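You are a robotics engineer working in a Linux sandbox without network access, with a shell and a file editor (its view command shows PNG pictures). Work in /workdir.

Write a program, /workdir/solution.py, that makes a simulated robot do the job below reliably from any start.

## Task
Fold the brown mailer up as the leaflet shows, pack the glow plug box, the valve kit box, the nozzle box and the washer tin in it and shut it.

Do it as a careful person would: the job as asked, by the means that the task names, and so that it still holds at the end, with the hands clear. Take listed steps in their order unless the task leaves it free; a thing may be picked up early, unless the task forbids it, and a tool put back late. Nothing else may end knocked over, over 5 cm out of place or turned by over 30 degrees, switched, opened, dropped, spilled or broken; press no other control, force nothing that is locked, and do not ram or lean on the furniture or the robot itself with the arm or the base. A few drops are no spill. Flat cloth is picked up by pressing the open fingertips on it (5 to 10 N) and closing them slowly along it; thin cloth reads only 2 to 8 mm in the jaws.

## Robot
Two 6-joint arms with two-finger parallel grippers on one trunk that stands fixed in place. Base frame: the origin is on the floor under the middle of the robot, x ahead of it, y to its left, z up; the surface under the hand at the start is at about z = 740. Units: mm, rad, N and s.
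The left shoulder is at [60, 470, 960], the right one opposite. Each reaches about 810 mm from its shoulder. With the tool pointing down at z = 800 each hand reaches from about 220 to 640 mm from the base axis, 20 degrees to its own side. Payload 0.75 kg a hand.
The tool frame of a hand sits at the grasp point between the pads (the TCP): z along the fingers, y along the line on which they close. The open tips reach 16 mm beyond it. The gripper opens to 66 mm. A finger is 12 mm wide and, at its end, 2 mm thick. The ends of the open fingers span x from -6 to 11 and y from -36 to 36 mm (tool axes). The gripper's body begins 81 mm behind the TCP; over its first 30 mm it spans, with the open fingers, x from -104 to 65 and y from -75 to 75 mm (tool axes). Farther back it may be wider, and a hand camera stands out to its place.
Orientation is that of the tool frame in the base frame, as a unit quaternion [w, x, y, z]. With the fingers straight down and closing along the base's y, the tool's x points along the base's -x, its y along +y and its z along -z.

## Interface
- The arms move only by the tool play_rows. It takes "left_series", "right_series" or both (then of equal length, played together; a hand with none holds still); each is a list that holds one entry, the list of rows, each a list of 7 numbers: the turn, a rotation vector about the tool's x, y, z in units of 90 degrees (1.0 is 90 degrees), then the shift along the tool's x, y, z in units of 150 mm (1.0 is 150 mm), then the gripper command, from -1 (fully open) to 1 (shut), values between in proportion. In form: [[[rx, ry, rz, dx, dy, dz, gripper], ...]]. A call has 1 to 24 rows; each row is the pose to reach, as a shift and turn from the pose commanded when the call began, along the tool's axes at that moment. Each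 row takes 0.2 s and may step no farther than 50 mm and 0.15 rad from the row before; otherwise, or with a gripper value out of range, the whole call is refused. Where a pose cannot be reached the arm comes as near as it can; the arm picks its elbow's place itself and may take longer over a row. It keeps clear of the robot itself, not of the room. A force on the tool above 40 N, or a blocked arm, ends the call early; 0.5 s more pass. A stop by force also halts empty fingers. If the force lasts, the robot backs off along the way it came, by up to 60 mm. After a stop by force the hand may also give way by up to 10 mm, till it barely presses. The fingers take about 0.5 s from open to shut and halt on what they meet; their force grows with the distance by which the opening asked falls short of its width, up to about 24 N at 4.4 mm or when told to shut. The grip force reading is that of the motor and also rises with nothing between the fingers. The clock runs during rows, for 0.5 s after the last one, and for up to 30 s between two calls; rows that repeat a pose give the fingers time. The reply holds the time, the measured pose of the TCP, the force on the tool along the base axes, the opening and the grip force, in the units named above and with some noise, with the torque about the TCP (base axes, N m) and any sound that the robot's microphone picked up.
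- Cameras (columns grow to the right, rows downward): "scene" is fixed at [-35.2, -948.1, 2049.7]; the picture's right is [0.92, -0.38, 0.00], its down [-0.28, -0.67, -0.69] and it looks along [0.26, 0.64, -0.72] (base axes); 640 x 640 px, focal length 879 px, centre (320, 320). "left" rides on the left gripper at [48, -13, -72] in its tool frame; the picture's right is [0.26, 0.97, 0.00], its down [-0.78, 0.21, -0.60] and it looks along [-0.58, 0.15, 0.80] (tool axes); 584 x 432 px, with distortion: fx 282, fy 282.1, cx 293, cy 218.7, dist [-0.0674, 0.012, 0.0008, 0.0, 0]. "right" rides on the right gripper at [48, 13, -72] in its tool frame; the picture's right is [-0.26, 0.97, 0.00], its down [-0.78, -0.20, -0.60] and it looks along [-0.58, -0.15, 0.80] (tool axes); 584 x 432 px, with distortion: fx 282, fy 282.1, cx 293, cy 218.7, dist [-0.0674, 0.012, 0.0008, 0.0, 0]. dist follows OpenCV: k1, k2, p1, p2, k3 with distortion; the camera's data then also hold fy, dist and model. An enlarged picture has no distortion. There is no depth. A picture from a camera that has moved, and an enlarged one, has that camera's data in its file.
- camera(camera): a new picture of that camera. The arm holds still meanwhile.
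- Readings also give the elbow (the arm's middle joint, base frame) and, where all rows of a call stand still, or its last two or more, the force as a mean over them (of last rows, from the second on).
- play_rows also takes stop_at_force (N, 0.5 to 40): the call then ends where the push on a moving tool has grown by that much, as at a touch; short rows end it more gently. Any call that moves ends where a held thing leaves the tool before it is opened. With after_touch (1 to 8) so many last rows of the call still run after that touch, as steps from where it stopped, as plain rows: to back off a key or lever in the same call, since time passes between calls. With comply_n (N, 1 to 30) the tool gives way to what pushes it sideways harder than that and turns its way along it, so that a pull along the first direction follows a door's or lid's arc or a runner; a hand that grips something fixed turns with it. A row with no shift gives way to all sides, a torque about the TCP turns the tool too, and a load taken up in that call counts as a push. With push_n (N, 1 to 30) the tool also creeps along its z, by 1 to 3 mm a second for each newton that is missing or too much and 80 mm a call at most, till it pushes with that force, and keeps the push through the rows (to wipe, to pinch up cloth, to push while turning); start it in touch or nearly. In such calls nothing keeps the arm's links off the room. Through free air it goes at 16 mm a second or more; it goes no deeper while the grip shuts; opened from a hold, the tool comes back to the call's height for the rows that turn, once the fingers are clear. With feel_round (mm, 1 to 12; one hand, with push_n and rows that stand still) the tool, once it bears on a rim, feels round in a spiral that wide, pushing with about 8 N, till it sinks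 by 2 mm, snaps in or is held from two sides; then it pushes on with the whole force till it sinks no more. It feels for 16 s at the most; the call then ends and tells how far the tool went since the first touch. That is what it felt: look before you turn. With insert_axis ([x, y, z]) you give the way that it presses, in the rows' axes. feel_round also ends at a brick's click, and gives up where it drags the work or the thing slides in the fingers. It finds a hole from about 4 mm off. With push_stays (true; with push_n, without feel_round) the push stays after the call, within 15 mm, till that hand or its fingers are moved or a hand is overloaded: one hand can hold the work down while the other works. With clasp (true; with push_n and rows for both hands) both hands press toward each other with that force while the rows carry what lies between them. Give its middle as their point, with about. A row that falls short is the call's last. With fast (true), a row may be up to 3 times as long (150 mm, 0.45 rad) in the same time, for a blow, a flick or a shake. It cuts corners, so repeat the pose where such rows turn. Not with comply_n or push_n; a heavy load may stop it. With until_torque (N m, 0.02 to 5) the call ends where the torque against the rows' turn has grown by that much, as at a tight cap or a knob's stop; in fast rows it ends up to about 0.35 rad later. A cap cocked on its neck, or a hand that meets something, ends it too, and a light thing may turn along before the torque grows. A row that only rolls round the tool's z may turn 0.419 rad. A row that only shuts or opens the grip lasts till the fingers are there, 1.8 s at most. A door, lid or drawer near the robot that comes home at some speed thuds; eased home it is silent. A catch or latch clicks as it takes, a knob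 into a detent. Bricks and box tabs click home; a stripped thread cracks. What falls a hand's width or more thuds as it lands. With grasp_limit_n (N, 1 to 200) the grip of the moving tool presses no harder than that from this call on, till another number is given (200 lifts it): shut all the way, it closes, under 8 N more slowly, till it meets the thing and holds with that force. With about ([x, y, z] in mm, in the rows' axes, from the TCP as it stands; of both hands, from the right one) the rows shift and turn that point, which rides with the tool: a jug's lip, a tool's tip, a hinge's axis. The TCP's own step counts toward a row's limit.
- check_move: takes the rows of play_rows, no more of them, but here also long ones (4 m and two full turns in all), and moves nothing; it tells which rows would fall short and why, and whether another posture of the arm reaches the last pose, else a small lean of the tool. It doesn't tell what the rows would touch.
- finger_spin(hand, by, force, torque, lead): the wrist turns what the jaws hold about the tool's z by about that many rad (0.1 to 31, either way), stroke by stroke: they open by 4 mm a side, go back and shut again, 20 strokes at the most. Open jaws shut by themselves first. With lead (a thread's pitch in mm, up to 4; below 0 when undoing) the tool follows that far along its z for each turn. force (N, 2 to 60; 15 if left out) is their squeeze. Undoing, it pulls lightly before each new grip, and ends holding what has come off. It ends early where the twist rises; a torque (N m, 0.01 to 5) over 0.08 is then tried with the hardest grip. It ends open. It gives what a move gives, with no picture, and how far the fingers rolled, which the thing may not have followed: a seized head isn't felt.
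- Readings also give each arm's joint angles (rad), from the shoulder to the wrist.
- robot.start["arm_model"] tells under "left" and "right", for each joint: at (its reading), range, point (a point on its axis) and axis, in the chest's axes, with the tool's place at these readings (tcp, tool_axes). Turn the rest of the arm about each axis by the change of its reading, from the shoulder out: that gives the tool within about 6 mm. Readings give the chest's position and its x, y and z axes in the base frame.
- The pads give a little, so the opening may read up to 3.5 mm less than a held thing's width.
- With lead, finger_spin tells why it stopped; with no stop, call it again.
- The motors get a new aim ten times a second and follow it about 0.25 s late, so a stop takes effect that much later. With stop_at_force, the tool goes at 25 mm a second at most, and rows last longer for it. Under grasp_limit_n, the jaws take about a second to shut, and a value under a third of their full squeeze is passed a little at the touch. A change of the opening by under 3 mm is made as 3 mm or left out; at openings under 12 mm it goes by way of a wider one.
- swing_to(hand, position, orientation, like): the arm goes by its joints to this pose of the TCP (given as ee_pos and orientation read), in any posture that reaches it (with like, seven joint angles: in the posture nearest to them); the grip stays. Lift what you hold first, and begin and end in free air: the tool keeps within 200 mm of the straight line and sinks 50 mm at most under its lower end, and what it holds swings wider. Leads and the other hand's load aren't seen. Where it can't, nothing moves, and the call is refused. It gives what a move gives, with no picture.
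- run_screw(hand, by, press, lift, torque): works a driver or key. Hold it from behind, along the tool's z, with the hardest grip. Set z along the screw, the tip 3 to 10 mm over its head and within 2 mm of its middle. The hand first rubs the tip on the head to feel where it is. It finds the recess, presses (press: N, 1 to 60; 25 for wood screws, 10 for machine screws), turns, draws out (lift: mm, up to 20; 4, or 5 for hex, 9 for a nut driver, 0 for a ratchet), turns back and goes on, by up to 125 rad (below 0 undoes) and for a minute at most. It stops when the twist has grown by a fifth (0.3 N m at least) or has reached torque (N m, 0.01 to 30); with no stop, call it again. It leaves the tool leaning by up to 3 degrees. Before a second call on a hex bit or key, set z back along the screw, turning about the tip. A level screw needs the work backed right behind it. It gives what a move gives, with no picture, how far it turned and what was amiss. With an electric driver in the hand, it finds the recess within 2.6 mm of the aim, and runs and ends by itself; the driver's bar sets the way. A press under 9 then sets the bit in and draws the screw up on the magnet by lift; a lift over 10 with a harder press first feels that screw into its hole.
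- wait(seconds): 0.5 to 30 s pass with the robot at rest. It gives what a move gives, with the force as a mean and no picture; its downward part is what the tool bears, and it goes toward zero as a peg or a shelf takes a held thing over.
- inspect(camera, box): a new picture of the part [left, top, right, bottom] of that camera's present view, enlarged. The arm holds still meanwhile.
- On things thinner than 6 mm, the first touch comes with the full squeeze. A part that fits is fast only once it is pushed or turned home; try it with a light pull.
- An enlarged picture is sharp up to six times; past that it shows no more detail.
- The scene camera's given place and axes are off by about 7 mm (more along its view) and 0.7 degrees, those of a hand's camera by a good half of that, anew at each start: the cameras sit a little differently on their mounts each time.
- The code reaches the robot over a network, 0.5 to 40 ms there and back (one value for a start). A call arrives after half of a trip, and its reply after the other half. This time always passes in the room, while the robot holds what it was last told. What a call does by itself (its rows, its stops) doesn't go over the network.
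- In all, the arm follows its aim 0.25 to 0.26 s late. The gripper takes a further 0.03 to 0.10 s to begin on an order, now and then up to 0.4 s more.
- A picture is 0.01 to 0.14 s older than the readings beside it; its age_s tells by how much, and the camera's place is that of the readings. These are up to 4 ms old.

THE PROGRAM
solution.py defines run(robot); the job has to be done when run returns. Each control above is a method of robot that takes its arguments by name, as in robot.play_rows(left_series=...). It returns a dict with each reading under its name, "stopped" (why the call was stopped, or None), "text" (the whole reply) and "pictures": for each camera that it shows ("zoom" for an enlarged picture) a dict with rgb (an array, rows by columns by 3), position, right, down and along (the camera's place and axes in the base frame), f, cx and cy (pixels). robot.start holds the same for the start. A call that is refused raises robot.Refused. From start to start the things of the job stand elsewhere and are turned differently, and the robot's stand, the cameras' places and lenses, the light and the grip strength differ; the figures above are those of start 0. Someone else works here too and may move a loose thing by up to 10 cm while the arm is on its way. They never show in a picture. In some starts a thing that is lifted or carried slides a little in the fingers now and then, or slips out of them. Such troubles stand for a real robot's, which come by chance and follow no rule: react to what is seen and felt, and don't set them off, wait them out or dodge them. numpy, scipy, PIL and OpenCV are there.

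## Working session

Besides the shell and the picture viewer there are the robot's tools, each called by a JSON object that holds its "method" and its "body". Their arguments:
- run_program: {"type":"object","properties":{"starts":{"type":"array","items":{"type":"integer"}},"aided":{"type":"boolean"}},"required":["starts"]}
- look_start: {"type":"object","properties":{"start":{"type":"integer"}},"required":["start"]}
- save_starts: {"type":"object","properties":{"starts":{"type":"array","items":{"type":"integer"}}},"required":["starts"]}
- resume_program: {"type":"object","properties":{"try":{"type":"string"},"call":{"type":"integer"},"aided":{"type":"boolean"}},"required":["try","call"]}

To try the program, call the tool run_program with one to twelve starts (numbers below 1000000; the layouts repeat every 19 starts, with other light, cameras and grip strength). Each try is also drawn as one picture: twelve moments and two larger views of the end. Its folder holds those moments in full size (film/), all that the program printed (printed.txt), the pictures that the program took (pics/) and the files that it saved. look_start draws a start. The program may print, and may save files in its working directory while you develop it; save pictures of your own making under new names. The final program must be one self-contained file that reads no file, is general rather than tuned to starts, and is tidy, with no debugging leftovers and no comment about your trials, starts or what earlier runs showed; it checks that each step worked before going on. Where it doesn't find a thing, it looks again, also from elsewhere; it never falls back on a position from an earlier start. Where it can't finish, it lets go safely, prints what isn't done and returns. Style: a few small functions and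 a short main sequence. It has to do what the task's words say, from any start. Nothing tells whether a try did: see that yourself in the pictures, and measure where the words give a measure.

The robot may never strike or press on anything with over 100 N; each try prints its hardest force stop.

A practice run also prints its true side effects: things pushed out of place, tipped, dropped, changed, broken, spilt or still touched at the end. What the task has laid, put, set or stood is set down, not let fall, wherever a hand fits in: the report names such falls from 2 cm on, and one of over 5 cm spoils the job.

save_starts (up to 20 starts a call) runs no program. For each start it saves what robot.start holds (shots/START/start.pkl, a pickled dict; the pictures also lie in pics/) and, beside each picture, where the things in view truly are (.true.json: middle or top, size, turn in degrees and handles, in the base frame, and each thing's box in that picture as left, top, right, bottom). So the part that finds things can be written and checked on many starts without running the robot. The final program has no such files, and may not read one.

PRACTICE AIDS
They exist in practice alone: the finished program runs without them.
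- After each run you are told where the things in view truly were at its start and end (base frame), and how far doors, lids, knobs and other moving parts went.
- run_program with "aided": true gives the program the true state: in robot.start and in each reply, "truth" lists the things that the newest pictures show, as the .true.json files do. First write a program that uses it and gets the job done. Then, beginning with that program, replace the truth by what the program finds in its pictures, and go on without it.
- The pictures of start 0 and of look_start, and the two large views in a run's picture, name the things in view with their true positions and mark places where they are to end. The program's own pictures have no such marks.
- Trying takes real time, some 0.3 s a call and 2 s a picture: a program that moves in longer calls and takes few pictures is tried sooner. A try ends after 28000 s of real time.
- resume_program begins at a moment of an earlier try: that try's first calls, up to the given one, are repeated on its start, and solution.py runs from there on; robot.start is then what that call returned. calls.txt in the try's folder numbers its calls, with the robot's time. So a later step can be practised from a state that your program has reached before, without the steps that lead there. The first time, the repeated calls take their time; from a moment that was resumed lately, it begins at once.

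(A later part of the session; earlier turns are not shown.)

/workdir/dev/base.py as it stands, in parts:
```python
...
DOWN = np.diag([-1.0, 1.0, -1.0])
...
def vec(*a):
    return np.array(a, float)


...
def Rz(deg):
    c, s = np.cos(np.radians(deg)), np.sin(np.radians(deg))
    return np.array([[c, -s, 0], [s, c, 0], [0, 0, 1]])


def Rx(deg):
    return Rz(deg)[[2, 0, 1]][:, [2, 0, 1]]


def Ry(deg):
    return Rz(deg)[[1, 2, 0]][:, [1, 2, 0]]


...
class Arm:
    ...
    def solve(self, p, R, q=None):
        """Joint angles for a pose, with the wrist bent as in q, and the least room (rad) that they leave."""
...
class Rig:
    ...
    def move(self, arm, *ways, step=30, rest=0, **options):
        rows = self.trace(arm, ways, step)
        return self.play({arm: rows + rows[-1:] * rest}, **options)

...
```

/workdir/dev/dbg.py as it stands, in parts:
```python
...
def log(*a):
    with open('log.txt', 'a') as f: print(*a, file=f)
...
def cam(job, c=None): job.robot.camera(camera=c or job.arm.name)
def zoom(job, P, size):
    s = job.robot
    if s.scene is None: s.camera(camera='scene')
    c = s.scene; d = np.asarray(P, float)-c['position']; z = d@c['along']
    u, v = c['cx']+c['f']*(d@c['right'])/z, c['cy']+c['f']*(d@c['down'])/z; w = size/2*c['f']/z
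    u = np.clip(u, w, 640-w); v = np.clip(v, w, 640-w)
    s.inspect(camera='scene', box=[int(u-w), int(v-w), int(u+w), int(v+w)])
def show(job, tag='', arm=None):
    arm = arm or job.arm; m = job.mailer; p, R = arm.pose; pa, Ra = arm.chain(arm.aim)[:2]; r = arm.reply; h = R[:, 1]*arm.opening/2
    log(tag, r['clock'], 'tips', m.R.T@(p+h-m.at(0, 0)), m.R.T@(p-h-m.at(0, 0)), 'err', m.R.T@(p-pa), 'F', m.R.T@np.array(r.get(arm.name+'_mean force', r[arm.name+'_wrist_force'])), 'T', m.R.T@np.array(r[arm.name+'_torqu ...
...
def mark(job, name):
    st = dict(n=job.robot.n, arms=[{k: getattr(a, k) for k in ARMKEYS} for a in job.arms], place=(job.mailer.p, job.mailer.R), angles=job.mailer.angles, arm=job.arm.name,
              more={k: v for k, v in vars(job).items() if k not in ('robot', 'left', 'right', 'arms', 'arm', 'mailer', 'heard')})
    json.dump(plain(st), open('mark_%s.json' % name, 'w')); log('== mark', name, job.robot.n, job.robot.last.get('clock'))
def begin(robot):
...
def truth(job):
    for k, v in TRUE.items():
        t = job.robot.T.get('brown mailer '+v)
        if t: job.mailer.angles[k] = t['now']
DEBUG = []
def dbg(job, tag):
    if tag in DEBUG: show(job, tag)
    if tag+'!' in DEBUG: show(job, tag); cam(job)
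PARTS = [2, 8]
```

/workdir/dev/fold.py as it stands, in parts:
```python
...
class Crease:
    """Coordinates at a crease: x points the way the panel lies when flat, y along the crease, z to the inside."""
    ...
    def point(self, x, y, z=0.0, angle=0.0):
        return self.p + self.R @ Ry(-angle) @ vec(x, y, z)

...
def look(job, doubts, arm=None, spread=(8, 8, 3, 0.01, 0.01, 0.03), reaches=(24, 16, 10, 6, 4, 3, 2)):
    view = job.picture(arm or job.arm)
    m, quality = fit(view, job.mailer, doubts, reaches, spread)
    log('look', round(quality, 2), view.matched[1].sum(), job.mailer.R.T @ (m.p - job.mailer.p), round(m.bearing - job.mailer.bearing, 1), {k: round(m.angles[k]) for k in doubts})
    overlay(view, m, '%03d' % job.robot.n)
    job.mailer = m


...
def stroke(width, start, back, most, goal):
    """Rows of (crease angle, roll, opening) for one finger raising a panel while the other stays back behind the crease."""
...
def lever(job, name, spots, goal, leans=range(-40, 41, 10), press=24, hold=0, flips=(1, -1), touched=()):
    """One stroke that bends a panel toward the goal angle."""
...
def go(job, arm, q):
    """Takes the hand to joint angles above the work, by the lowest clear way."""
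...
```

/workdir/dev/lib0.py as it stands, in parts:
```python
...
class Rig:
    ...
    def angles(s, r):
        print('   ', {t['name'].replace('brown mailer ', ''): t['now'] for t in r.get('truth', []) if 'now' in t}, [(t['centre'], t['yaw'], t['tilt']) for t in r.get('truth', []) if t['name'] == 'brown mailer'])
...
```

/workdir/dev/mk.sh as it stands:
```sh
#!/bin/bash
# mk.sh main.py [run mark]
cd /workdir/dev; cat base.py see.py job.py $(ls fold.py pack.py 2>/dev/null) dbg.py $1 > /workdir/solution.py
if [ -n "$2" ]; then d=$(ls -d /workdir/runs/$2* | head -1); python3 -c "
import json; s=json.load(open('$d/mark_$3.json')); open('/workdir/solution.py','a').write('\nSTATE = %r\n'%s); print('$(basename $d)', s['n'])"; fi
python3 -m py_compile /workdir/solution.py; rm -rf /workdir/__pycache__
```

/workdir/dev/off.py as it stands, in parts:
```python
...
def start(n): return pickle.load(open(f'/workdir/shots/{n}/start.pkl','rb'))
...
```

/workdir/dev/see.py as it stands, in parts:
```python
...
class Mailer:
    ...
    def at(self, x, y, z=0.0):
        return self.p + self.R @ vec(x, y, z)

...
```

```bash
cd /workdir/dev; cat dbg.py fake.py lg.sh l2.sh mont.py; ls ../runs; ls ../start0/pics
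```

```text
import json
np.set_printoptions(precision=1, suppress=True, linewidth=200)
def log(*a):
    with open('log.txt', 'a') as f: print(*a, file=f)
ABBR = lambda n: ''.join(w[0] for w in n.replace('brown mailer ', '').split()).upper()
JOBS = [None]
class Spy:
    def __init__(s, robot, n): s.robot, s.n, s.start, s.Refused, s.T, s.scene, s.line = robot, n, robot.start, robot.Refused, {}, None, ''
    def __getattr__(s, name):
        def call(**k):
            try: r = getattr(s.robot, name)(**k)
            except s.Refused as e:
                log('  REFUSED', name, e); raise
            s.n += 1; s.last = r
            if 'scene' in r.get('pictures', {}): s.scene = r['pictures']['scene']
            extra = [l for l in r['text'].split('\n') if l and not l.startswith(('left_', 'right_', 'chest', 'clock', 'left joints', 'right joints', 'stops so'))]
            if (extra or r['stopped']) and name not in ('camera', 'inspect'): log('  TXT', s.n, r.get('clock'), extra, r['stopped'])
            if r.get('truth'):
                T = {t['name']: t for t in r['truth']}; s.T.update(T); b = T.get('brown mailer')
                line = ' '.join('%s=%.0f' % (ABBR(n), t['now']) for n, t in sorted(T.items()) if 'now' in t and abs(t['now']) > .5) + ' ' + str(b and (*b['centre'], b['yaw']+90, b['tilt']))
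                new = {ABBR(n): t['now'] for n, t in s.T.items() if 'now' in t}; old = s.line or {}
                if b: new.update(x=b['centre'][0], y=b['centre'][1], z=b['centre'][2], yaw=b['yaw']+90, tilt=b['tilt'])
                ch = {k: v for k, v in new.items() if abs(v - old.get(k, 0)) > (2.5 if v > 20 else 1.5)}
                if ch: log('   #%d' % s.n, ' '.join('%s=%.0f' % kv for kv in ch.items()))
                s.line = {**old, **ch}
            return r
        return call
def cam(job, c=None): job.robot.camera(camera=c or job.arm.name)
def zoom(job, P, size):
    s = job.robot
    if s.scene is None: s.camera(camera='scene')
    c = s.scene; d = np.asarray(P, float)-c['position']; z = d@c['along']
    u, v = c['cx']+c['f']*(d@c['right'])/z, c['cy']+c['f']*(d@c['down'])/z; w = size/2*c['f']/z
    u = np.clip(u, w, 640-w); v = np.clip(v, w, 640-w)
    s.inspect(camera='scene', box=[int(u-w), int(v-w), int(u+w), int(v+w)])
def show(job, tag='', arm=None):
    arm = arm or job.arm; m = job.mailer; p, R = arm.pose; pa, Ra = arm.chain(arm.aim)[:2]; r = arm.reply; h = R[:, 1]*arm.opening/2
    log(tag, r['clock'], 'tips', m.R.T@(p+h-m.at(0, 0)), m.R.T@(p-h-m.at(0, 0)), 'err', m.R.T@(p-pa), 'F', m.R.T@np.array(r.get(arm.name+'_mean force', r[arm.name+'_wrist_force'])), 'T', m.R.T@np.array(r[arm.name+'_torque'])*10, 'op', arm.opening, r[arm.name+'_finger_force'])
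def overlay(view, m, tag):
    im = np.ascontiguousarray(view.picture['rgb'][..., ::-1]); im = (255*(im/255.)**.8).astype('u1')
    idx, ok = view.matched
    for (u, v), o in zip(view.project(m.rim(view.p)[0][idx]), ok): cv2.circle(im, (int(u*16), int(v*16)), 14, (255, 255, 0) if o else (0, 0, 255), -1, cv2.LINE_AA, 4)
    cv2.imwrite('ov_%s.jpg' % tag, im)
def plain(o):
    if isinstance(o, np.ndarray): return {'@': o.tolist()}
    if isinstance(o, tuple): return {'()': [plain(x) for x in o]}
    if isinstance(o, list): return [plain(x) for x in o]
    if isinstance(o, dict): return {k: plain(v) for k, v in o.items()}
    return o.item() if isinstance(o, np.generic) else o
def unplain(o):
    if isinstance(o, list): return [unplain(x) for x in o]
    if not isinstance(o, dict): return o
    return np.array(o['@']) if '@' in o else tuple(unplain(x) for x in o['()']) if '()' in o else {k: unplain(v) for k, v in o.items()}
ARMKEYS = 'q0 limits points axes R0 p0 zero lean load cmd aim gap mount lens wrist links'.split()
def mark(job, name):
    st = dict(n=job.robot.n, arms=[{k: getattr(a, k) for k in ARMKEYS} for a in job.arms], place=(job.mailer.p, job.mailer.R), angles=job.mailer.angles, arm=job.arm.name,
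              more={k: v for k, v in vars(job).items() if k not in ('robot', 'left', 'right', 'arms', 'arm', 'mailer', 'heard')})
    json.dump(plain(st), open('mark_%s.json' % name, 'w')); log('== mark', name, job.robot.n, job.robot.last.get('clock'))
def begin(robot):
    st = unplain(globals().get('STATE'))
    spy = Spy(robot, st['n'] if st else 0); spy.last = robot.start
    if not st:
        JOBS[0] = Job(spy); return JOBS[0]
    job = JOBS[0] = Job.__new__(Job); job.robot, job.heard, job.arms = spy, '', []
    for name, d in zip(('left', 'right'), st['arms']):
        a = Arm.__new__(Arm); a.name, a.side = name, 1 if name == 'left' else -1; vars(a).update(d)
        if 'links' not in d:
            t, _, _, (_, s, e, _, w, _) = a.chain(np.zeros(6)); u = e-s; a.wrist, a.links = t-w, (np.linalg.norm(u), np.linalg.norm(w-e), np.arctan2(u[0], u[2]))
        a.read(robot.start); job.arms.append(a)
    job.left, job.right = job.arms; job.arm = getattr(job, st['arm']); job.mailer = Mailer(*st['place'], st['angles']); vars(job).update(st['more'])
    return job
TRUE = {'front': 'front wall', 'back': 'back wall', 'lid': 'lid', 'flap': 'tuck flap'}
for s_, w_ in (('L', 'left'), ('R', 'right')):
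    TRUE.update({k+s_: w_+' '+v for k, v in {'front ear': 'front ear', 'back ear': 'back ear', 'wing': 'lid wing', 'outer': 'outer wall', 'top': 'wall top', 'inner': 'inner wall'}.items()})
def truth(job):
    for k, v in TRUE.items():
        t = job.robot.T.get('brown mailer '+v)
        if t: job.mailer.angles[k] = t['now']
DEBUG = []
def dbg(job, tag):
    if tag in DEBUG: show(job, tag)
    if tag+'!' in DEBUG: show(job, tag); cam(job)
PARTS = [2, 8]
# dry run of solution.py against a kinematic stand-in that draws what the program believes
import sys,pickle,json,numpy as np,os,cv2,traceback
os.makedirs('/tmp/fk',exist_ok=True); os.chdir('/tmp/fk'); open('log.txt','w').close()
ns={}; exec(compile(open('/workdir/solution.py').read(),'/workdir/solution.py','exec'),ns)
from scipy.spatial.transform import Rotation as Rot
class Fake:
    class Refused(Exception): pass
    def __init__(s,n):
        s.start=pickle.load(open(f'/workdir/shots/{n}/start.pkl','rb')); s.things=json.load(open(f'/workdir/shots/{n}/pics/000_scene.true.json'))['things']
        t=[t for t in s.things if t['name']=='brown mailer'][0]; s.place=(*t['centre'][:2],t['yaw']+90)
        s.r={k:v for k,v in s.start.items() if k!='pictures'}; s.A={h:ns['Arm'](h,s.start) for h in ('left','right')}; s.t=0; s.calls=0; s.pics=0; s.trail=[]
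        st=ns['unplain'](ns.get('STATE'))
        if st:
            for h,d in zip(('left','right'),st['arms']): s.A[h].raw=d['aim']-d['zero']; s.set(h,*d['cmd']); s.r[h+'_opening']=d['gap']
            s.start.update(s.r)
    def set(s,h,p,R,q=None):
        a=s.A[h]; a.cmd=(p,R); q,m=a.solve(p+R@ns['TIP'],R,a.raw if q is None else q); a.raw=q
        job=ns['JOBS'][0]
        if job is not None:
            b=getattr(job,h)
            if not hasattr(b,'fix'): pass
        s.r[h+'_joint angles']=np.insert(q,2,0).tolist(); s.r[h+'_ee_pos']=p.tolist(); s.r[h+'_orientation']=np.roll(Rot.from_matrix(R).as_quat(),1).tolist()
    def rep(s):
        job=ns['JOBS'][0]; s.calls+=1; s.r['clock']=round(s.t,1); s.r['text']='clock'; s.r['stopped']=None
        for a in job.arms: p,R=a.chain(a.aim-a.zero)[:2]; s.r[a.name+'_ee_pos']=(p-R@ns['TIP']).tolist(); s.r[a.name+'_orientation']=np.roll(Rot.from_matrix(R).as_quat(),1).tolist(); s.r[a.name+'_joint angles']=np.insert(a.aim-a.zero,2,0).tolist(); s.r[a.name+'_opening']=max(s.r[a.name+'_opening'],2.5)
        return dict(s.r)
    def play_rows(s,left_series=None,right_series=None,**k):
        for h,S in (('left',left_series),('right',right_series)):
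            if S is None: continue
            p0,R0=s.A[h].cmd; pp,RR=p0,R0; n=len(S[0])
            for row in S[0]:
                p=p0+R0@np.array(row[3:6])*150; R=R0@Rot.from_rotvec(np.array(row[:3])*np.pi/2).as_matrix()
                assert np.linalg.norm(p-pp)<50 and Rot.from_matrix(RR.T@R).magnitude()<.15,('step',p-pp,Rot.from_matrix(RR.T@R).magnitude())
                pp,RR=p,R; s.r[h+'_opening']=33*(1-row[6])
            s.set(h,p,R)
        s.t+=.5+.2*n; return s.rep()
    def swing_to(s,hand,position,orientation,like=None):
        s.set(hand,np.array(position),Rot.from_quat(np.roll(orientation,-1)).as_matrix(),np.delete(like,2)); s.t+=2; return s.rep()
    def wait(s,seconds): s.t+=seconds; return s.rep()
    def camera(s,camera):
        job=ns['JOBS'][0]; pic=dict(s.start['pictures'][camera]); s.pics+=1
        if camera!='scene':
            a=getattr(job,camera); p,R=a.chain(a.raw)[:2]; p,R=p+R@a.mount[0],R@a.mount[1]; pic.update(position=p.tolist(),right=R[:,0],down=R[:,1],along=R[:,2])
            m=job.mailer if any(job.mailer.angles.values()) or ns.get('STATE') or np.linalg.norm(job.mailer.p[:2]-s.place[:2])>30 else ns['Mailer'](np.r_[s.place[:2],740],ns['Rz'](s.place[2]))
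            v=ns['View'](pic,a.eye(a.q) if ns.get('STATE') or m is job.mailer else None); im=np.zeros_like(pic['rgb']); im[:]=(85,125,95); polys=[]
            for R,t,(_,_,_,o) in zip(*m.frames(),ns['PANELS'].values()):
                o=np.concatenate([np.linspace(a,b,8,endpoint=False) for a,b in zip(o,np.roll(o,-1,0))])
                z=1.5+1.5*np.sign(((v.p-t)@R)[2]-1.5); P=np.c_[o,np.full(len(o),z)]@R.T+t; polys.append((P[:,2].max()>746,-np.linalg.norm(P.mean(0)-v.p),v.project(P),.6+.4*abs(R[:,2]@[.3,.4,.87])))
            for _,_,uv,k in sorted(polys,key=lambda p:p[:2]): cv2.fillPoly(im,[(uv.clip(-2000,2000)*16).astype('i4')],(205*k,165*k,120*k),cv2.LINE_AA,4)
            pic['rgb']=im
        return dict(clock=s.t,text='',stopped=None,pictures={camera:pic})
    def inspect(s,camera,box): return dict(clock=s.t,text='',stopped=None,pictures={'zoom':s.start['pictures'][camera]})
for n in sys.argv[1:]:
    ns['JOBS'][0]=None; ns['fit_lens']=lambda *a:None; f=Fake(int(n))
    try: ns['run'](f); print('ok',n,f.calls,'calls',f.pics,'pics',round(f.t),'s')
    except Exception as e: print(n,'FAILED',''.join(traceback.format_exception(e)[-(4 if len(sys.argv)<3 else 1):]).strip())
#!/bin/bash
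d=$(ls -d /workdir/runs/${1:-}* | tail -1); sed -E 's/ +/ /g; s/\[ /[/g; s/\.0([ ,)])/\1/g; s/\. / /g' $d/log.txt | cut -c1-${2:-150}
#!/bin/bash
/workdir/dev/lg.sh "$1" ${2:-130} | paste -sd'|' | sed 's/|choose/\nchoose/g; s/| #[0-9]*/;/g'
import sys,glob,cv2,numpy as np,os
# usage: mont.py run_dir|last pattern cols cell [from to]
d=sys.argv[1]
if d=='last': d=sorted(glob.glob('/workdir/runs/*'))[-1]
elif not os.path.isdir(d): d=glob.glob('/workdir/runs/'+d+'*')[0]
fs=sorted(glob.glob(d+'/pics/'+sys.argv[2]+'.png')); fs=[f for f in fs if '/000_' not in f]
cols=int(sys.argv[3]); cell=int(sys.argv[4])
if len(sys.argv)>5:
    if ',' in sys.argv[5]: fs=[fs[int(i)] for i in sys.argv[5].split(',') if i]
    else: fs=fs[int(sys.argv[5]):(int(sys.argv[6]) if len(sys.argv)>6 else None)]
ims=[]
for f in fs:
    im=cv2.imread(f); s=cell/max(im.shape[:2]); im=cv2.resize(im,None,fx=s,fy=s,interpolation=cv2.INTER_AREA)
    g=float(os.environ.get('GAMMA',0.75)); im=(255*(im/255.)**g).astype('u1')
    o=np.zeros((int(cell*.74) if all("left" in x or "right" in x for x in fs) else cell,cell,3),"u1"); o[:im.shape[0],:im.shape[1]]=im[:cell,:cell]; cv2.putText(o,os.path.basename(f)[:-4],(3,14),0,.45,(0,255,255)); ims.append(o)
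while len(ims)%cols: ims.append(ims[0]*0)
cv2.imwrite('/workdir/pics/m.png',np.vstack([np.hstack(ims[i:i+cols]) for i in range(0,len(ims),cols)])); print(len(fs),d)
002_start8
003_start5
004_start5
005_start5
006_start16
007_start16
007_start5
008_start5
009_start5
010_start5
011_start5
012_start5
013_start5
014_start5
015_start5
016_start5
017_start0
017_start11
017_start17
018_start0
019_start0
020_start0
021_start0
022_start0
023_start0
024_start0
025_start0
026_start0
027_start0
028_start0
000_left.json
000_left.png
000_right.json
000_right.png
000_scene.json
000_scene.png
```

View /workdir/start0/pics/000_scene.png

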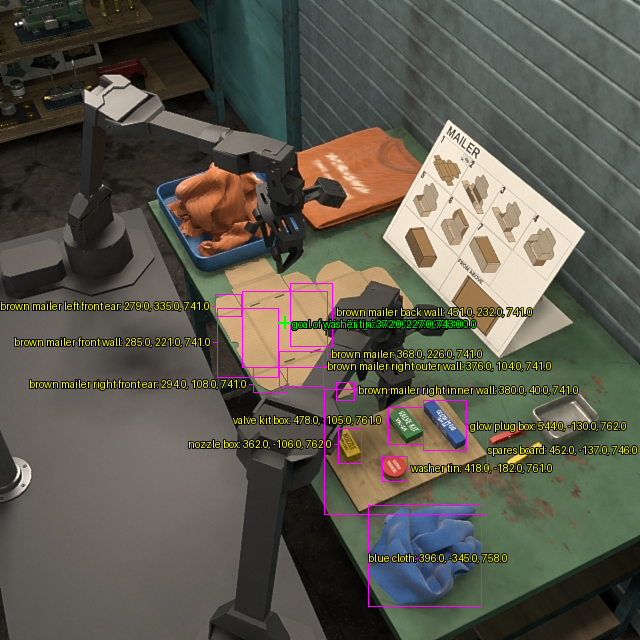

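```bash
cd /workdir/dev; cat > m3.py <<'E'
def run(robot):
    job = begin(robot); PARTS[:] = 4, 10; DEBUG[:] = ['shut!']
    for spot, flip, lean in ((-89, -1, 0), (-90, -1, 0)):
        if job.mailer.angles['back'] < 10: lever(job, 'back', [spot], 165, leans=[lean], flips=[flip], touched=['wingL', 'wingR', 'lid']); cam(job); truth(job)
    PARTS[:] = 2, 8; DEBUG[:] = []
    if not robot.start.get('truth') and 'fake' in str(type(robot)).lower(): job.mailer.angles['back'] = 25
    mark(job, 'b1')
    for k in range(4):
        if 5 < job.mailer.angles['back'] < 86:
            lever(job, 'back', [91, -91], 168, hold=3); cam(job); truth(job)
    zoom(job, job.mailer.at(0, 0, 40), 450); mark(job, 'three')
E
./mk.sh m3.py 023 two && python3 fake.py 0; grep choose /tmp/fk/log.txt
```

```text
023_start0 174
ok 0 62 calls 15 pics 121 s
choose 0.25 [-89, 0, -1, 50]
choose 0.25 [-90, 0, -1, 50]
choose 4.28 [91, -40, -1, 38]
choose 4.28 [91, -40, -1, 38]
choose 4.28 [91, -40, -1, 38]
choose 4.28 [91, -40, -1, 38]
```

{"method": "resume_program", "body": {"try": "023_start0", "call": 174, "aided": true}}

```text
start 0: the program ran to its end; ended at 290 s after 32 calls; force stops 0; side effects: none; picture: runs/029_start0/film.png
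truly, at the start (base frame, mm): brown mailer middle [368.0, 226.0, 741.0], turned -86.0 degrees; glow plug box middle [544.0, -130.0, 762.0], turned -83.0 degrees; brown mailer inside top [372.0, 227.0, 743.0], turned -86.0 degrees; valve kit box middle [478.0, -105.0, 761.0], turned -83.0 degrees; nozzle box middle [362.0, -106.0, 762.0], turned -89.0 degrees; washer tin middle [418.0, -182.0, 761.0], turned -86.0 degrees; spares board middle [452.0, -137.0, 746.0], turned -86.0 degrees; blue cloth middle [396.0, -345.0, 758.0], its own corners [[513.0, -305.0, 751.0], [476.0, -386.0, 741.0], [299.0, -335.0, 741.0], [396.0, -254.0, 748.0]], 26% lying open; brown mailer right front ear middle [294.0, 108.0, 741.0], turned to -0.0 degrees (shut 90.0, open 0.0); brown mailer right outer wall middle [376.0, 104.0, 741.0], turned to -0.0 degrees (shut 90.0, open 0.0); brown mailer right wall top middle [378.0, 72.0, 741.0], turned to 0.0 degrees (shut 90.0, open 0.0); brown mailer front wall middle [285.0, 221.0, 741.0], turned to 0.0 degrees (shut 90.0, open 0.0); brown mailer right inner wall middle [380.0, 40.0, 741.0], turned to 0.0 degrees (shut 90.0, open 0.0); brown mailer right back ear middle [456.0, 118.0, 741.0], turned to 0.0 degrees (shut 90.0, open 0.0); brown mailer back wall middle [451.0, 232.0, 741.0], turned to -0.0 degrees (shut 90.0, open 0.0); brown mailer left front ear middle [279.0, 335.0, 741.0], turned to -0.0 degrees (shut 90.0, open 0.0)
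truly, at the end (base frame, mm): brown mailer middle [365.0, 228.0, 742.0], turned -83.0 degrees; glow plug box middle [544.0, -130.0, 762.0], turned -83.0 degrees; brown mailer inside top [369.0, 229.0, 743.0], turned -83.0 degrees; valve kit box middle [478.0, -105.0, 761.0], turned -83.0 degrees; nozzle box middle [362.0, -106.0, 762.0], turned -89.0 degrees; washer tin middle [418.0, -182.0, 761.0], turned -86.0 degrees; brown mailer right back ear middle [459.0, 125.0, 742.0], turned to 0.1 degrees (shut 90.0, open 0.0); brown mailer right lid wing middle [539.0, 160.0, 762.0], turned to 73.1 degrees (shut 90.0, open 0.0); brown mailer right outer wall middle [379.0, 106.0, 742.0], turned to 0.0 degrees (shut 90.0, open 0.0); brown mailer back wall middle [447.0, 238.0, 741.0], turned to -0.0 degrees (shut 90.0, open 0.0); brown mailer right wall top middle [383.0, 74.0, 742.0], turned to -0.0 degrees (shut 90.0, open 0.0); brown mailer right inner wall middle [386.0, 43.0, 742.0], turned to -0.0 degrees (shut 90.0, open 0.0); brown mailer lid middle [528.0, 247.0, 742.0], turned to 0.1 degrees (shut 90.0, open 0.0); brown mailer tuck flap middle [579.0, 253.0, 767.0], turned to 92.1 degrees (shut 90.0, open 0.0); brown mailer right front ear middle [297.0, 106.0, 742.0], turned to 0.1 degrees (shut 90.0, open 0.0); brown mailer left lid wing middle [519.0, 328.0, 763.0], turned to 91.6 degrees (shut 90.0, open 0.0)
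truly, parts that move: brown mailer right front ear turns from 90 (shut) to 0 (open) degrees: -0 at the start, -0 to 0.1 on the way, 0.1 at the end; brown mailer right outer wall turns from 90 (shut) to 0 (open) degrees: -0 at the start, -0 to 0.1 on the way, 0 at the end; brown mailer right wall top turns from 90 (shut) to 0 (open) degrees: 0 at the start, 0 to 0 on the way, -0 at the end; brown mailer front wall turns from 90 (shut) to 0 (open) degrees: 0 at the start, 0 to 0 on the way, 0 at the end; brown mailer right inner wall turns from 90 (shut) to 0 (open) degrees: 0 at the start, 0 to 0 on the way, -0 at the end; brown mailer right back ear turns from 90 (shut) to 0 (open) degrees: 0 at the start, 0 to 0.1 on the way, 0.1 at the end; brown mailer back wall turns from 90 (shut) to 0 (open) degrees: -0 at the start, -0 to -0 on the way, -0 at the end; brown mailer left front ear turns from 90 (shut) to 0 (open) degrees: -0 at the start, -0 to -0 on the way, -0 at the end
```

```bash
cd /workdir/dev; ./lg.sh 029 200; python3 mont.py 029 '*left*' 3 420
```

```text
choose 0.25 [-89, 0, -1, 50]
 #175 RLW=91 TF=92 LLW=92 x=362 y=228 z=742 yaw=4
look 0.52 31 [1.3 0.6 0.8] -0.6 {}
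 #178 RLW=76
 #179 RLW=73 yaw=6
heights [5.4 2 ] 3.745058821300008
shut 261.9 tips [106.9 -88.6 6.4] [48.9 -89.2 3.2] err [-2.4 0.1 -0.3] F [3.3 -2.8 18.1] T [0.8 7.4 -0.5] op 58.1 0.0
[12 8.7 63.2] 60 0.1
[28 23.5 62.4] 59.3 0.1
[44 38.5 61.3] 58.3 0.0
[56 49.9 60.3] 57.4 0.0
choose 0.23 [-90, 0, -1, 50]
look 0.47 28 [1.4 0.4 0.4] 1.2 {}
 #193 RLW=70 x=365
 #194 RLW=73
heights [5 1.3] 4.0176705390178595
shut 281.3 tips [105.8 -89.4 6.4] [47.4 -89.6 2.8] err [-3.7 0.5 -0.7] F [3.1 -4.4 18 ] T [1.4 7 -1 ] op 58.5 0.0
[12 8.7 63.2] 58.3 0.0
[28 23.5 62.4] 57.6 0.0
[44 38.5 61.3] 56.4 0.2
[56 49.9 60.3] 55.7 0.0
== mark b1 204 None
== mark three 206 NoneTraceback (most recent call last):
  File "/workdir/dev/mont.py", line 15, in <module>
    o=np.zeros((int(cell*.74) if all("left" in x or "right" in x for x in fs) else cell,cell,3),"u1"); o[:im.shape[0],:im.shape[1]]=im[:cell,:cell]; cv2.putText(o,os.path.basename(f)[:-4],(3,14),0,.45,(0,255,255)); ims.append(o)
                                                                                                       ~^^^^^^^^^^^^^^^^^^^^^^^^^^^
ValueError: could not broadcast input array from shape (311,420,3) into shape (310,420,3)
```

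View /workdir/pics/m.png

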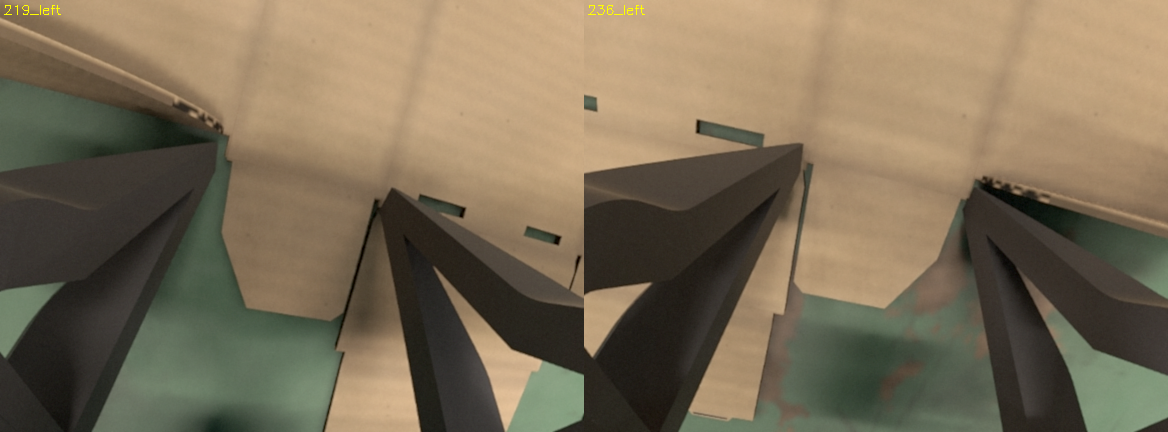

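```bash
cd /workdir/dev; sed -i 's/int(cell\*.74)/int(cell*.74)+1/' mont.py; cat > m3.py <<'E'
def corner(job, spot, yaw, lean, flip, clear=2.0, squeeze=10):
    arm, s = job.arm, np.sign(spot)
    c = Crease(job.mailer, 'back'); k = np.cos(np.radians(yaw))
    back = 66 * k - 58 - clear
    def pose(roll, gap, press=0, up=0, sq=0, out=0):
        anchor = c.point(-back, spot + s * (out - 62 * np.sin(np.radians(yaw))), 1.5 + up + 5 * abs(np.sin(np.radians(lean))))
        M = c.R @ Ry(-roll) @ Rz(s * yaw)
        gap = min(66, gap / k)
        return anchor + M @ vec(gap / 2, 0, 0), M @ Rx(-s * lean) @ Rz(90 * flip) @ DOWN, gap - sq, -press * c.R[:, 2]
    rows = stroke(58, 0, back, 50, 165)
    go(job, arm, arm.solve(*pose(-2, 66, 0, 55, 0, 14)[:2], np.full(6, 1))[0])
    look(job, {}); c = Crease(job.mailer, 'back')
    job.move(arm, pose(1, 66, 0, 6, 0, 14))
    heights = []
    for roll, end in ((-7, 1), (2, -1)):
        job.move(arm, pose(roll, 66, 0, 6 - roll / 2, 0, 14), pose(roll, 66, 0, max(0, -roll - 2.6) * 1.15, 0, 14), pose(roll, 66, 9, max(0, -roll - 2.6) * 1.15, 0, 14), step=4, rest=1)
        p, R = arm.pose
        heights.append((p + R[:, 1] * np.sign(R[:, 1] @ c.R[:, 0]) * end * 33 - c.p) @ c.R[:, 2])
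    level = np.degrees((heights[0] - heights[1]) / 64) + 0.7
    log('heights', np.array(heights), level)
    job.move(arm, pose(level + 2, 66, 0, 4, 0, 14), pose(level + 2, 66, 0, 4), step=3, rest=1); dbg(job, 'slid')
    job.move(arm, pose(level + 1, 66), pose(level, 66, 24), step=4, rest=1); dbg(job, 'down')
    job.move(arm, pose(level, rows[0][2], 24, 0, 5), step=2, rest=2, grasp_limit_n=squeeze); dbg(job, 'shut')
    for part in np.array_split(rows, 3):
        job.move(arm, *[pose(roll, gap, 24, 0, 4) for angle, roll, gap in part], step=8); log(part[-1], arm.opening, arm.reply[arm.name+'_finger_force'])
    cam(job)
    roll = rows[-1][1]
    job.move(arm, pose(roll, rows[-1][2], 12), pose(roll, 66, 12), pose(roll, 66, 0, 5, 0, 5), pose(roll, 66, 0, 10, 0, 25), step=8, grasp_limit_n=200)
    job.move(arm, pose(10, 66, 0, 70, 0, 45))

def run(robot):
    job = begin(robot); DEBUG[:] = ['shut!', 'slid']
    for spot, yaw, lean in ((-90.5, 10, 3), (-92, 10, 0), (-90, 14, 5)):
        if job.mailer.angles['back'] < 10: corner(job, spot, yaw, lean, -1); cam(job); truth(job)
    mark(job, 'b1')
E
./mk.sh m3.py 023 two && python3 fake.py 0; grep -E 'shut' /tmp/fk/log.txt
```

```text
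023_start0 174
ok 0 36 calls 12 pics 61 s
shut 13.9 tips [109.7 -90.4   1.5] [ 51.5 -80.2   3.3] err [0.  0.  0.1] F [-0.7 -0.6  1. ] T [-0.  -0.3 -0.1] op 59.109566112238284 0.1
shut 33.5 tips [109.7 -91.8   1.2] [ 51.5 -81.7   3.1] err [0.  0.  0.1] F [-0.7 -0.6  1. ] T [-0.  -0.3 -0.1] op 59.109566112238284 0.1
shut 53.3 tips [109.8 -89.8   1.8] [ 52.4 -75.6   3.5] err [0.  0.  0.1] F [-0.7 -0.6  1. ] T [-0.  -0.3 -0.1] op 59.0849940384217 0.1
```

{"method": "resume_program", "body": {"try": "023_start0", "call": 174, "aided": true}}

```text
start 0: the program ran to its end; ended at 313 s after 48 calls; force stops 0; side effects: none; picture: runs/030_start0/film.png
truly, at the start (base frame, mm): brown mailer middle [368.0, 226.0, 741.0], turned -86.0 degrees; glow plug box middle [544.0, -130.0, 762.0], turned -83.0 degrees; brown mailer inside top [372.0, 227.0, 743.0], turned -86.0 degrees; valve kit box middle [478.0, -105.0, 761.0], turned -83.0 degrees; nozzle box middle [362.0, -106.0, 762.0], turned -89.0 degrees; washer tin middle [418.0, -182.0, 761.0], turned -86.0 degrees; spares board middle [452.0, -137.0, 746.0], turned -86.0 degrees; blue cloth middle [396.0, -345.0, 758.0], its own corners [[513.0, -305.0, 751.0], [476.0, -386.0, 741.0], [299.0, -335.0, 741.0], [396.0, -254.0, 748.0]], 26% lying open; brown mailer right front ear middle [294.0, 108.0, 741.0], turned to -0.0 degrees (shut 90.0, open 0.0); brown mailer right outer wall middle [376.0, 104.0, 741.0], turned to -0.0 degrees (shut 90.0, open 0.0); brown mailer right wall top middle [378.0, 72.0, 741.0], turned to 0.0 degrees (shut 90.0, open 0.0); brown mailer front wall middle [285.0, 221.0, 741.0], turned to 0.0 degrees (shut 90.0, open 0.0); brown mailer right inner wall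 middle [380.0, 40.0, 741.0], turned to 0.0 degrees (shut 90.0, open 0.0); brown mailer right back ear middle [456.0, 118.0, 741.0], turned to 0.0 degrees (shut 90.0, open 0.0); brown mailer back wall middle [451.0, 232.0, 741.0], turned to -0.0 degrees (shut 90.0, open 0.0); brown mailer left front ear middle [279.0, 335.0, 741.0], turned to -0.0 degrees (shut 90.0, open 0.0)
truly, at the end (base frame, mm): brown mailer middle [369.0, 153.0, 743.0], turned -87.0 degrees; glow plug box middle [544.0, -130.0, 762.0], turned -83.0 degrees; brown mailer inside top [373.0, 154.0, 744.0], turned -87.0 degrees; valve kit box middle [478.0, -105.0, 761.0], turned -83.0 degrees; nozzle box middle [362.0, -106.0, 762.0], turned -89.0 degrees; washer tin middle [418.0, -182.0, 761.0], turned -86.0 degrees; brown mailer right back ear middle [456.0, 44.0, 744.0], turned to 0.5 degrees (shut 90.0, open 0.0); brown mailer back wall middle [452.0, 157.0, 743.0], turned to -0.0 degrees (shut 90.0, open 0.0); brown mailer right lid wing middle [538.0, 79.0, 765.0], turned to 87.9 degrees (shut 90.0, open 0.0); brown mailer lid middle [533.0, 161.0, 743.0], turned to 0.1 degrees (shut 90.0, open 0.0); brown mailer right outer wall middle [375.0, 31.0, 746.0], turned to 3.0 degrees (shut 90.0, open 0.0); brown mailer right wall top middle [376.0, -1.0, 748.0], turned to 1.2 degrees (shut 90.0, open 0.0); brown mailer tuck flap middle [584.0, 164.0, 768.0], turned to 91.9 degrees (shut 90.0, open 0.0); brown mailer right inner wall middle [378.0, -33.0, 751.0], turned to 1.0 degrees (shut 90.0, open 0.0); brown mailer left back ear middle [445.0, 271.0, 742.0], turned to 1.3 degrees (shut 90.0, open 0.0); brown mailer right front ear middle [293.0, 36.0, 745.0], turned to 1.1 degrees (shut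 90.0, open 0.0)
truly, parts that move: brown mailer right front ear turns from 90 (shut) to 0 (open) degrees: -0 at the start, -0 to 1.2 on the way, 1.1 at the end; brown mailer right outer wall turns from 90 (shut) to 0 (open) degrees: -0 at the start, -0.2 to 3 on the way, 3 at the end; brown mailer right wall top turns from 90 (shut) to 0 (open) degrees: 0 at the start, 0 to 1.2 on the way, 1.2 at the end; brown mailer front wall turns from 90 (shut) to 0 (open) degrees: 0 at the start, 0 to 0.8 on the way, 0.8 at the end; brown mailer right inner wall turns from 90 (shut) to 0 (open) degrees: 0 at the start, 0 to 1 on the way, 1 at the end; brown mailer right back ear turns from 90 (shut) to 0 (open) degrees: 0 at the start, 0 to 0.6 on the way, 0.5 at the end; brown mailer back wall turns from 90 (shut) to 0 (open) degrees: -0 at the start, -0.1 to 0.8 on the way, -0 at the end; brown mailer left front ear turns from 90 (shut) to 0 (open) degrees: -0 at the start, -0 to -0 on the way, -0 at the end
```

```bash
cd /workdir/dev; ./lg.sh "" 200; python3 mont.py last '*left*' 3 420
```

```text
 #175 RLW=91 TF=92 x=362 y=228 z=742 yaw=4
look 0.58 38 [2.6 -1.4 0.2] -1 {}
heights [0.7 3.2] -1.5004992287561885
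slid 261.3 tips [114 -90.8 9.2] [49.1 -79.5 8.7] err [0 0.3 1.3] F [8.3 -8.2 -4.3] T [0.8 0.1 0.6] op 65.9 0.0
shut 263.8 tips [109.6 -90.5 2.2] [48.9 -79.9 4.3] err [-1.4 0.1 0.7] F [3.5 -4 18.2] T [3.1 7.6 -0.3] op 61.6 5.2
[16 12.5 62.6] 58.5 0.0
[36 31.2 61.5] 57.6 0.1
[52 46.4 60.3] 56.4 0.0
 #188 x=365 y=206 z=747 tilt=3
 #189 y=200 z=742 tilt=0
 #191 LLW=92
look 0.1 6 [0.5 0.1 0.5] -0.4 {}
 #194 RLW=88 x=369 y=197
heights [5.9 2.6] 3.6500804600914094
slid 281.6 tips [113.9 -92.8 14 ] [49.5 -81.4 7.5] err [0.3 -0.2 0.5] F [7.4 -7.7 -3.9] T [0.4 0.7 0.9] op 65.7 0.0
shut 284.1 tips [107.5 -91.8 7.2] [49.4 -81.6 3.9] err [-2.1 0.1 0.5] F [3.6 -4.5 18.8] T [2.8 6.7 0.1] op 59.1 0.1
[16 12.5 62.6] 58.3 0.0
[36 31.2 61.5] 57.6 0.1
[52 46.4 60.3] 56.4 0.0
 #204 y=176 z=748 tilt=3
 #205 z=742 tilt=0
look 0.03 2 [1.3 -0 -0 ] 0.2 {}
heights [2.8 2.9] 0.6106118752071162
slid 302.4 tips [114.1 -91.2 11.5] [50.3 -75.2 8.2] err [0.2 -0.2 0.9] F [7.7 -8.5 -3.6] T [0.6 0.9 1.5] op 65.9 0.1
shut 304.9 tips [108.5 -90.5 4.3] [50.1 -76.1 3.8] err [-1.8 -0.6 0.2] F [4.7 -5 15.5] T [2 3.4 -0.2] op 60.2 1.2
[16 12.7 61.6] 58.5 0.1
[36 31.7 60.6] 57.6 0.1
[52 47.1 59.6] 56.4 0.0
 #220 LBE=3 y=154 z=750 tilt=4
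 #221 ROW=3 z=743 tilt=1
== mark b1 222 None
13 /workdir/runs/030_start0
```

View /workdir/pics/m.png

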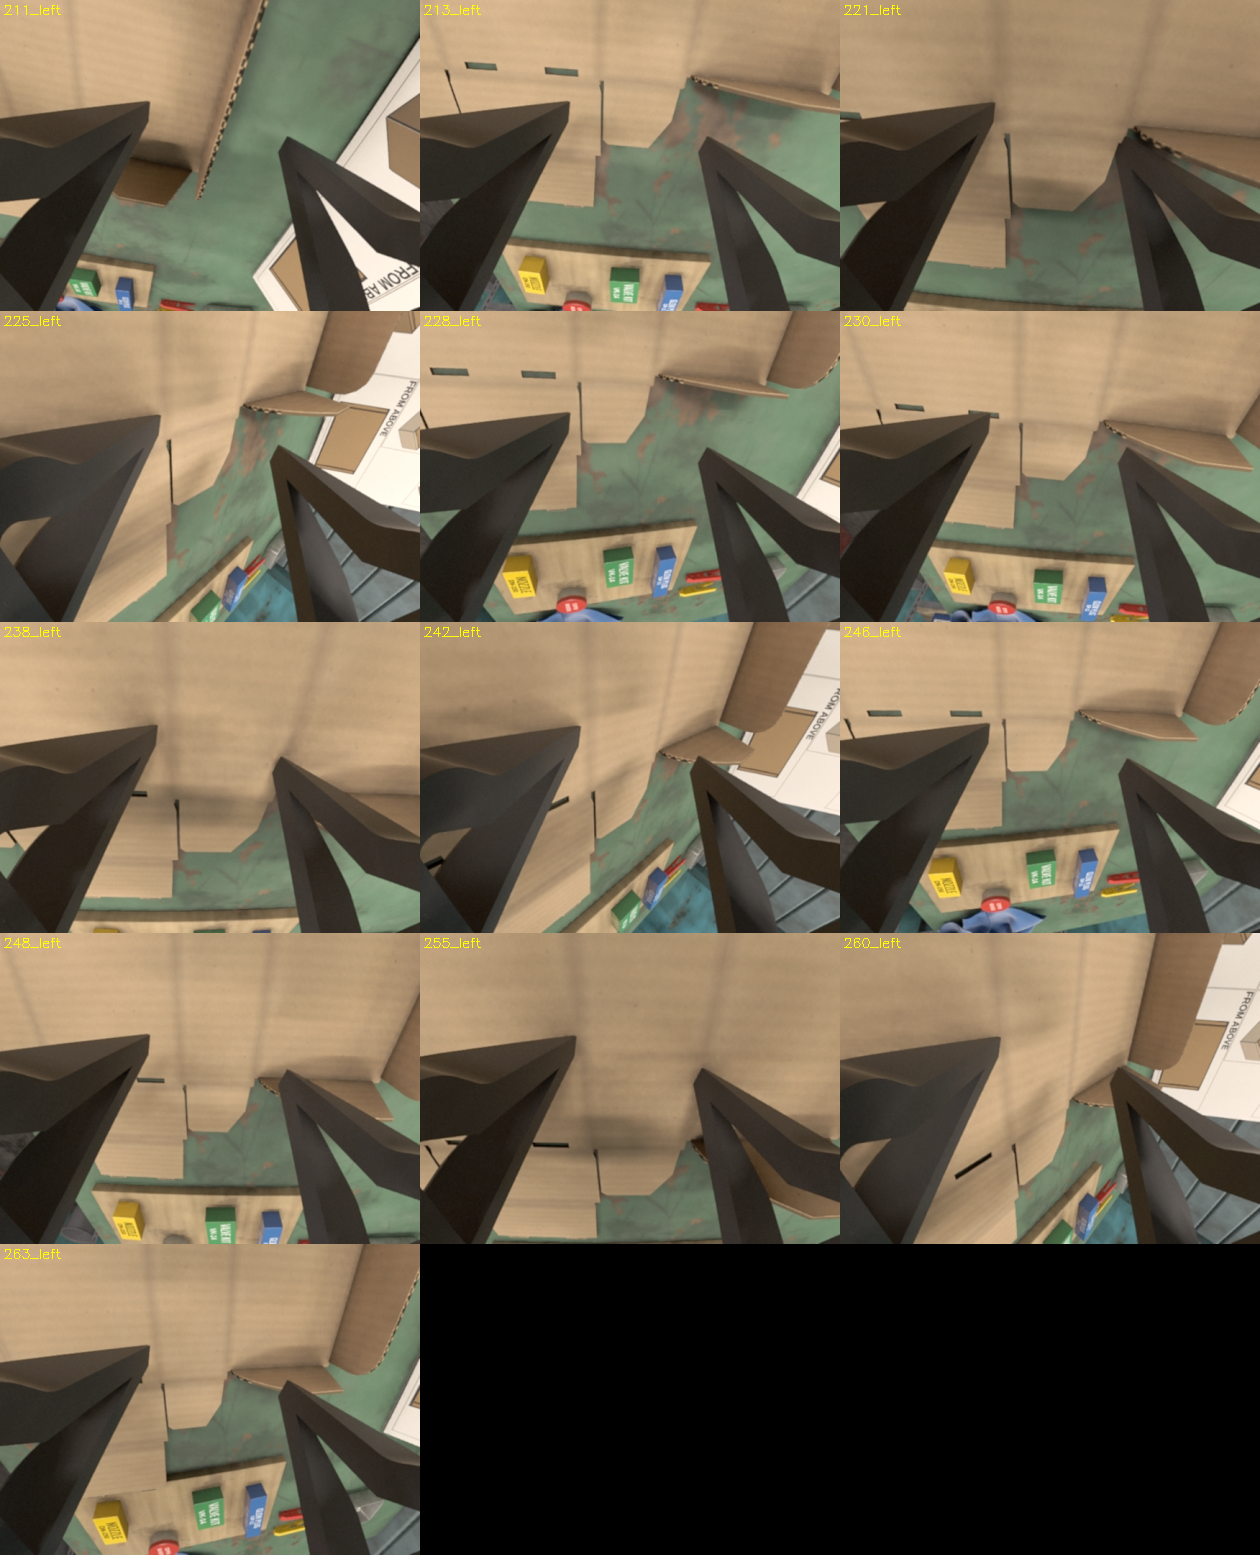

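```bash
cd /workdir/dev; cat > m3.py <<'E'
def corner(job, spot, yaw, lean, flip, tests, clear=2.0):
    arm, s = job.arm, np.sign(spot)
    c = Crease(job.mailer, 'back'); k = np.cos(np.radians(yaw))
    back = 66 * k - 58 - clear
    def pose(roll, gap, press=0, up=0, sq=0, out=0):
        anchor = c.point(-back, spot + s * (out - 62 * np.sin(np.radians(yaw))), 1.5 + up + 5 * abs(np.sin(np.radians(lean))))
        M = c.R @ Ry(-roll) @ Rz(s * yaw)
        gap = min(66, gap / k)
        return anchor + M @ vec(gap / 2, 0, 0), M @ Rx(-s * lean) @ Rz(90 * flip) @ DOWN, gap - sq, -press * c.R[:, 2]
    go(job, arm, arm.solve(*pose(-2, 66, 0, 55, 0, 14)[:2], np.full(6, 1))[0])
    look(job, {}); c = Crease(job.mailer, 'back')
    job.move(arm, pose(1, 66, 0, 6, 0, 14))
    job.move(arm, pose(1, 66, 0, 3, 0, 14), pose(1, 66, 0, 3), step=3, rest=1)
    for level, squeeze, short in tests:
        job.move(arm, pose(1, 66, 10), pose(level, 66, 24), step=4, rest=1)
        job.move(arm, pose(level, back + 58, 24, 0, short), step=2, rest=4, grasp_limit_n=squeeze); show(job, 'T %s %s %s' % (level, squeeze, short))
        out = []
        for roll in (1, 4, 8):
            job.move(arm, pose(roll, back + 58, 24, 0, short), step=1.5); p, R = arm.pose
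            out.append((round(float(np.degrees(np.arcsin(R[:, 1] @ c.R[:, 2] * np.sign(R[:, 1] @ c.R[:, 0])))), 1), job.robot.T.get('brown mailer back wall', {}).get('now'), arm.opening, arm.reply['left_finger_force']))
        log(out)
        job.move(arm, pose(8, 66, 20), rest=2, grasp_limit_n=200)
    job.move(arm, pose(1, 66, 0, 3), pose(1, 66, 0, 12), step=3, rest=1)
    job.move(arm, pose(1, 66, 0, 12, 0, 14), pose(1, 66, 0, 70, 0, 14))

def run(robot):
    job = begin(robot)
    corner(job, -90.5, 10, 0, -1, [(-1.5, 4, 5), (-1.5, 2, 5), (-2.5, 4, 5), (-2.5, 7, 5), (-3.5, 7, 5), (-3.5, 14, 5), (-0.7, 3, 5)])
    mark(job, 'b1')
E
./mk.sh m3.py 023 two && python3 fake.py 0
```

```text
023_start0 174
ok 0 47 calls 1 pics 68 s
```

{"method": "resume_program", "body": {"try": "023_start0", "call": 174, "aided": true}}

```text
start 0: the program ran to its end; ended at 319 s after 48 calls; force stops 0; side effects: none; picture: runs/031_start0/film.png
truly, at the start (base frame, mm): brown mailer middle [368.0, 226.0, 741.0], turned -86.0 degrees; glow plug box middle [544.0, -130.0, 762.0], turned -83.0 degrees; brown mailer inside top [372.0, 227.0, 743.0], turned -86.0 degrees; valve kit box middle [478.0, -105.0, 761.0], turned -83.0 degrees; nozzle box middle [362.0, -106.0, 762.0], turned -89.0 degrees; washer tin middle [418.0, -182.0, 761.0], turned -86.0 degrees; spares board middle [452.0, -137.0, 746.0], turned -86.0 degrees; blue cloth middle [396.0, -345.0, 758.0], its own corners [[513.0, -305.0, 751.0], [476.0, -386.0, 741.0], [299.0, -335.0, 741.0], [396.0, -254.0, 748.0]], 26% lying open; brown mailer right front ear middle [294.0, 108.0, 741.0], turned to -0.0 degrees (shut 90.0, open 0.0); brown mailer right outer wall middle [376.0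, 104.0, 741.0], turned to -0.0 degrees (shut 90.0, open 0.0); brown mailer right wall top middle [378.0, 72.0, 741.0], turned to 0.0 degrees (shut 90.0, open 0.0); brown mailer front wall middle [285.0, 221.0, 741.0], turned to 0.0 degrees (shut 90.0, open 0.0); brown mailer right inner wall middle [380.0, 40.0, 741.0], turned to 0.0 degrees (shut 90.0, open 0.0); brown mailer right back ear middle [456.0, 118.0, 741.0], turned to 0.0 degrees (shut 90.0, open 0.0); brown mailer back wall middle [451.0, 232.0, 741.0], turned to -0.0 degrees (shut 90.0, open 0.0); brown mailer left front ear middle [279.0, 335.0, 741.0], turned to -0.0 degrees (shut 90.0, open 0.0)
truly, at the end (base frame, mm): brown mailer middle [350.0, 231.0, 742.0], turned -85.0 degrees; glow plug box middle [544.0, -130.0, 762.0], turned -83.0 degrees; brown mailer inside top [354.0, 231.0, 743.0], turned -85.0 degrees; valve kit box middle [478.0, -105.0, 761.0], turned -83.0 degrees; nozzle box middle [362.0, -106.0, 762.0], turned -89.0 degrees; washer tin middle [418.0, -182.0, 761.0], turned -86.0 degrees; brown mailer right back ear middle [441.0, 124.0, 742.0], turned to 0.1 degrees (shut 90.0, open 0.0); brown mailer right lid wing middle [521.0, 163.0, 763.0], turned to 91.4 degrees (shut 90.0, open 0.0); brown mailer right outer wall middle [360.0, 109.0, 742.0], turned to 0.0 degrees (shut 90.0, open 0.0); brown mailer right wall top middle [363.0, 76.0, 742.0], turned to -0.0 degrees (shut 90.0, open 0.0); brown mailer back wall middle [433.0, 238.0, 741.0], turned to -0.0 degrees (shut 90.0, open 0.0); brown mailer right inner wall middle [366.0, 45.0, 742.0], turned to -0.0 degrees (shut 90.0, open 0.0); brown mailer lid middle [514.0, 244.0, 742.0], turned to 0.0 degrees (shut 90.0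, open 0.0); brown mailer tuck flap middle [565.0, 249.0, 767.0], turned to 92.0 degrees (shut 90.0, open 0.0); brown mailer right front ear middle [278.0, 111.0, 742.0], turned to 0.1 degrees (shut 90.0, open 0.0); brown mailer left lid wing middle [508.0, 326.0, 763.0], turned to 91.6 degrees (shut 90.0, open 0.0)
truly, parts that move: brown mailer right front ear turns from 90 (shut) to 0 (open) degrees: -0 at the start, -0 to 0.1 on the way, 0.1 at the end; brown mailer right outer wall turns from 90 (shut) to 0 (open) degrees: -0 at the start, -0 to 0.1 on the way, 0 at the end; brown mailer right wall top turns from 90 (shut) to 0 (open) degrees: 0 at the start, 0 to 0 on the way, -0 at the end; brown mailer front wall turns from 90 (shut) to 0 (open) degrees: 0 at the start, 0 to 0 on the way, 0 at the end; brown mailer right inner wall turns from 90 (shut) to 0 (open) degrees: 0 at the start, 0 to 0 on the way, -0 at the end; brown mailer right back ear turns from 90 (shut) to 0 (open) degrees: 0 at the start, 0 to 0.1 on the way, 0.1 at the end; brown mailer back wall turns from 90 (shut) to 0 (open) degrees: -0 at the start, -0 to 6.3 on the way, -0 at the end; brown mailer left front ear turns from 90 (shut) to 0 (open) degrees: -0 at the start, -0 to -0 on the way, -0 at the end
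```

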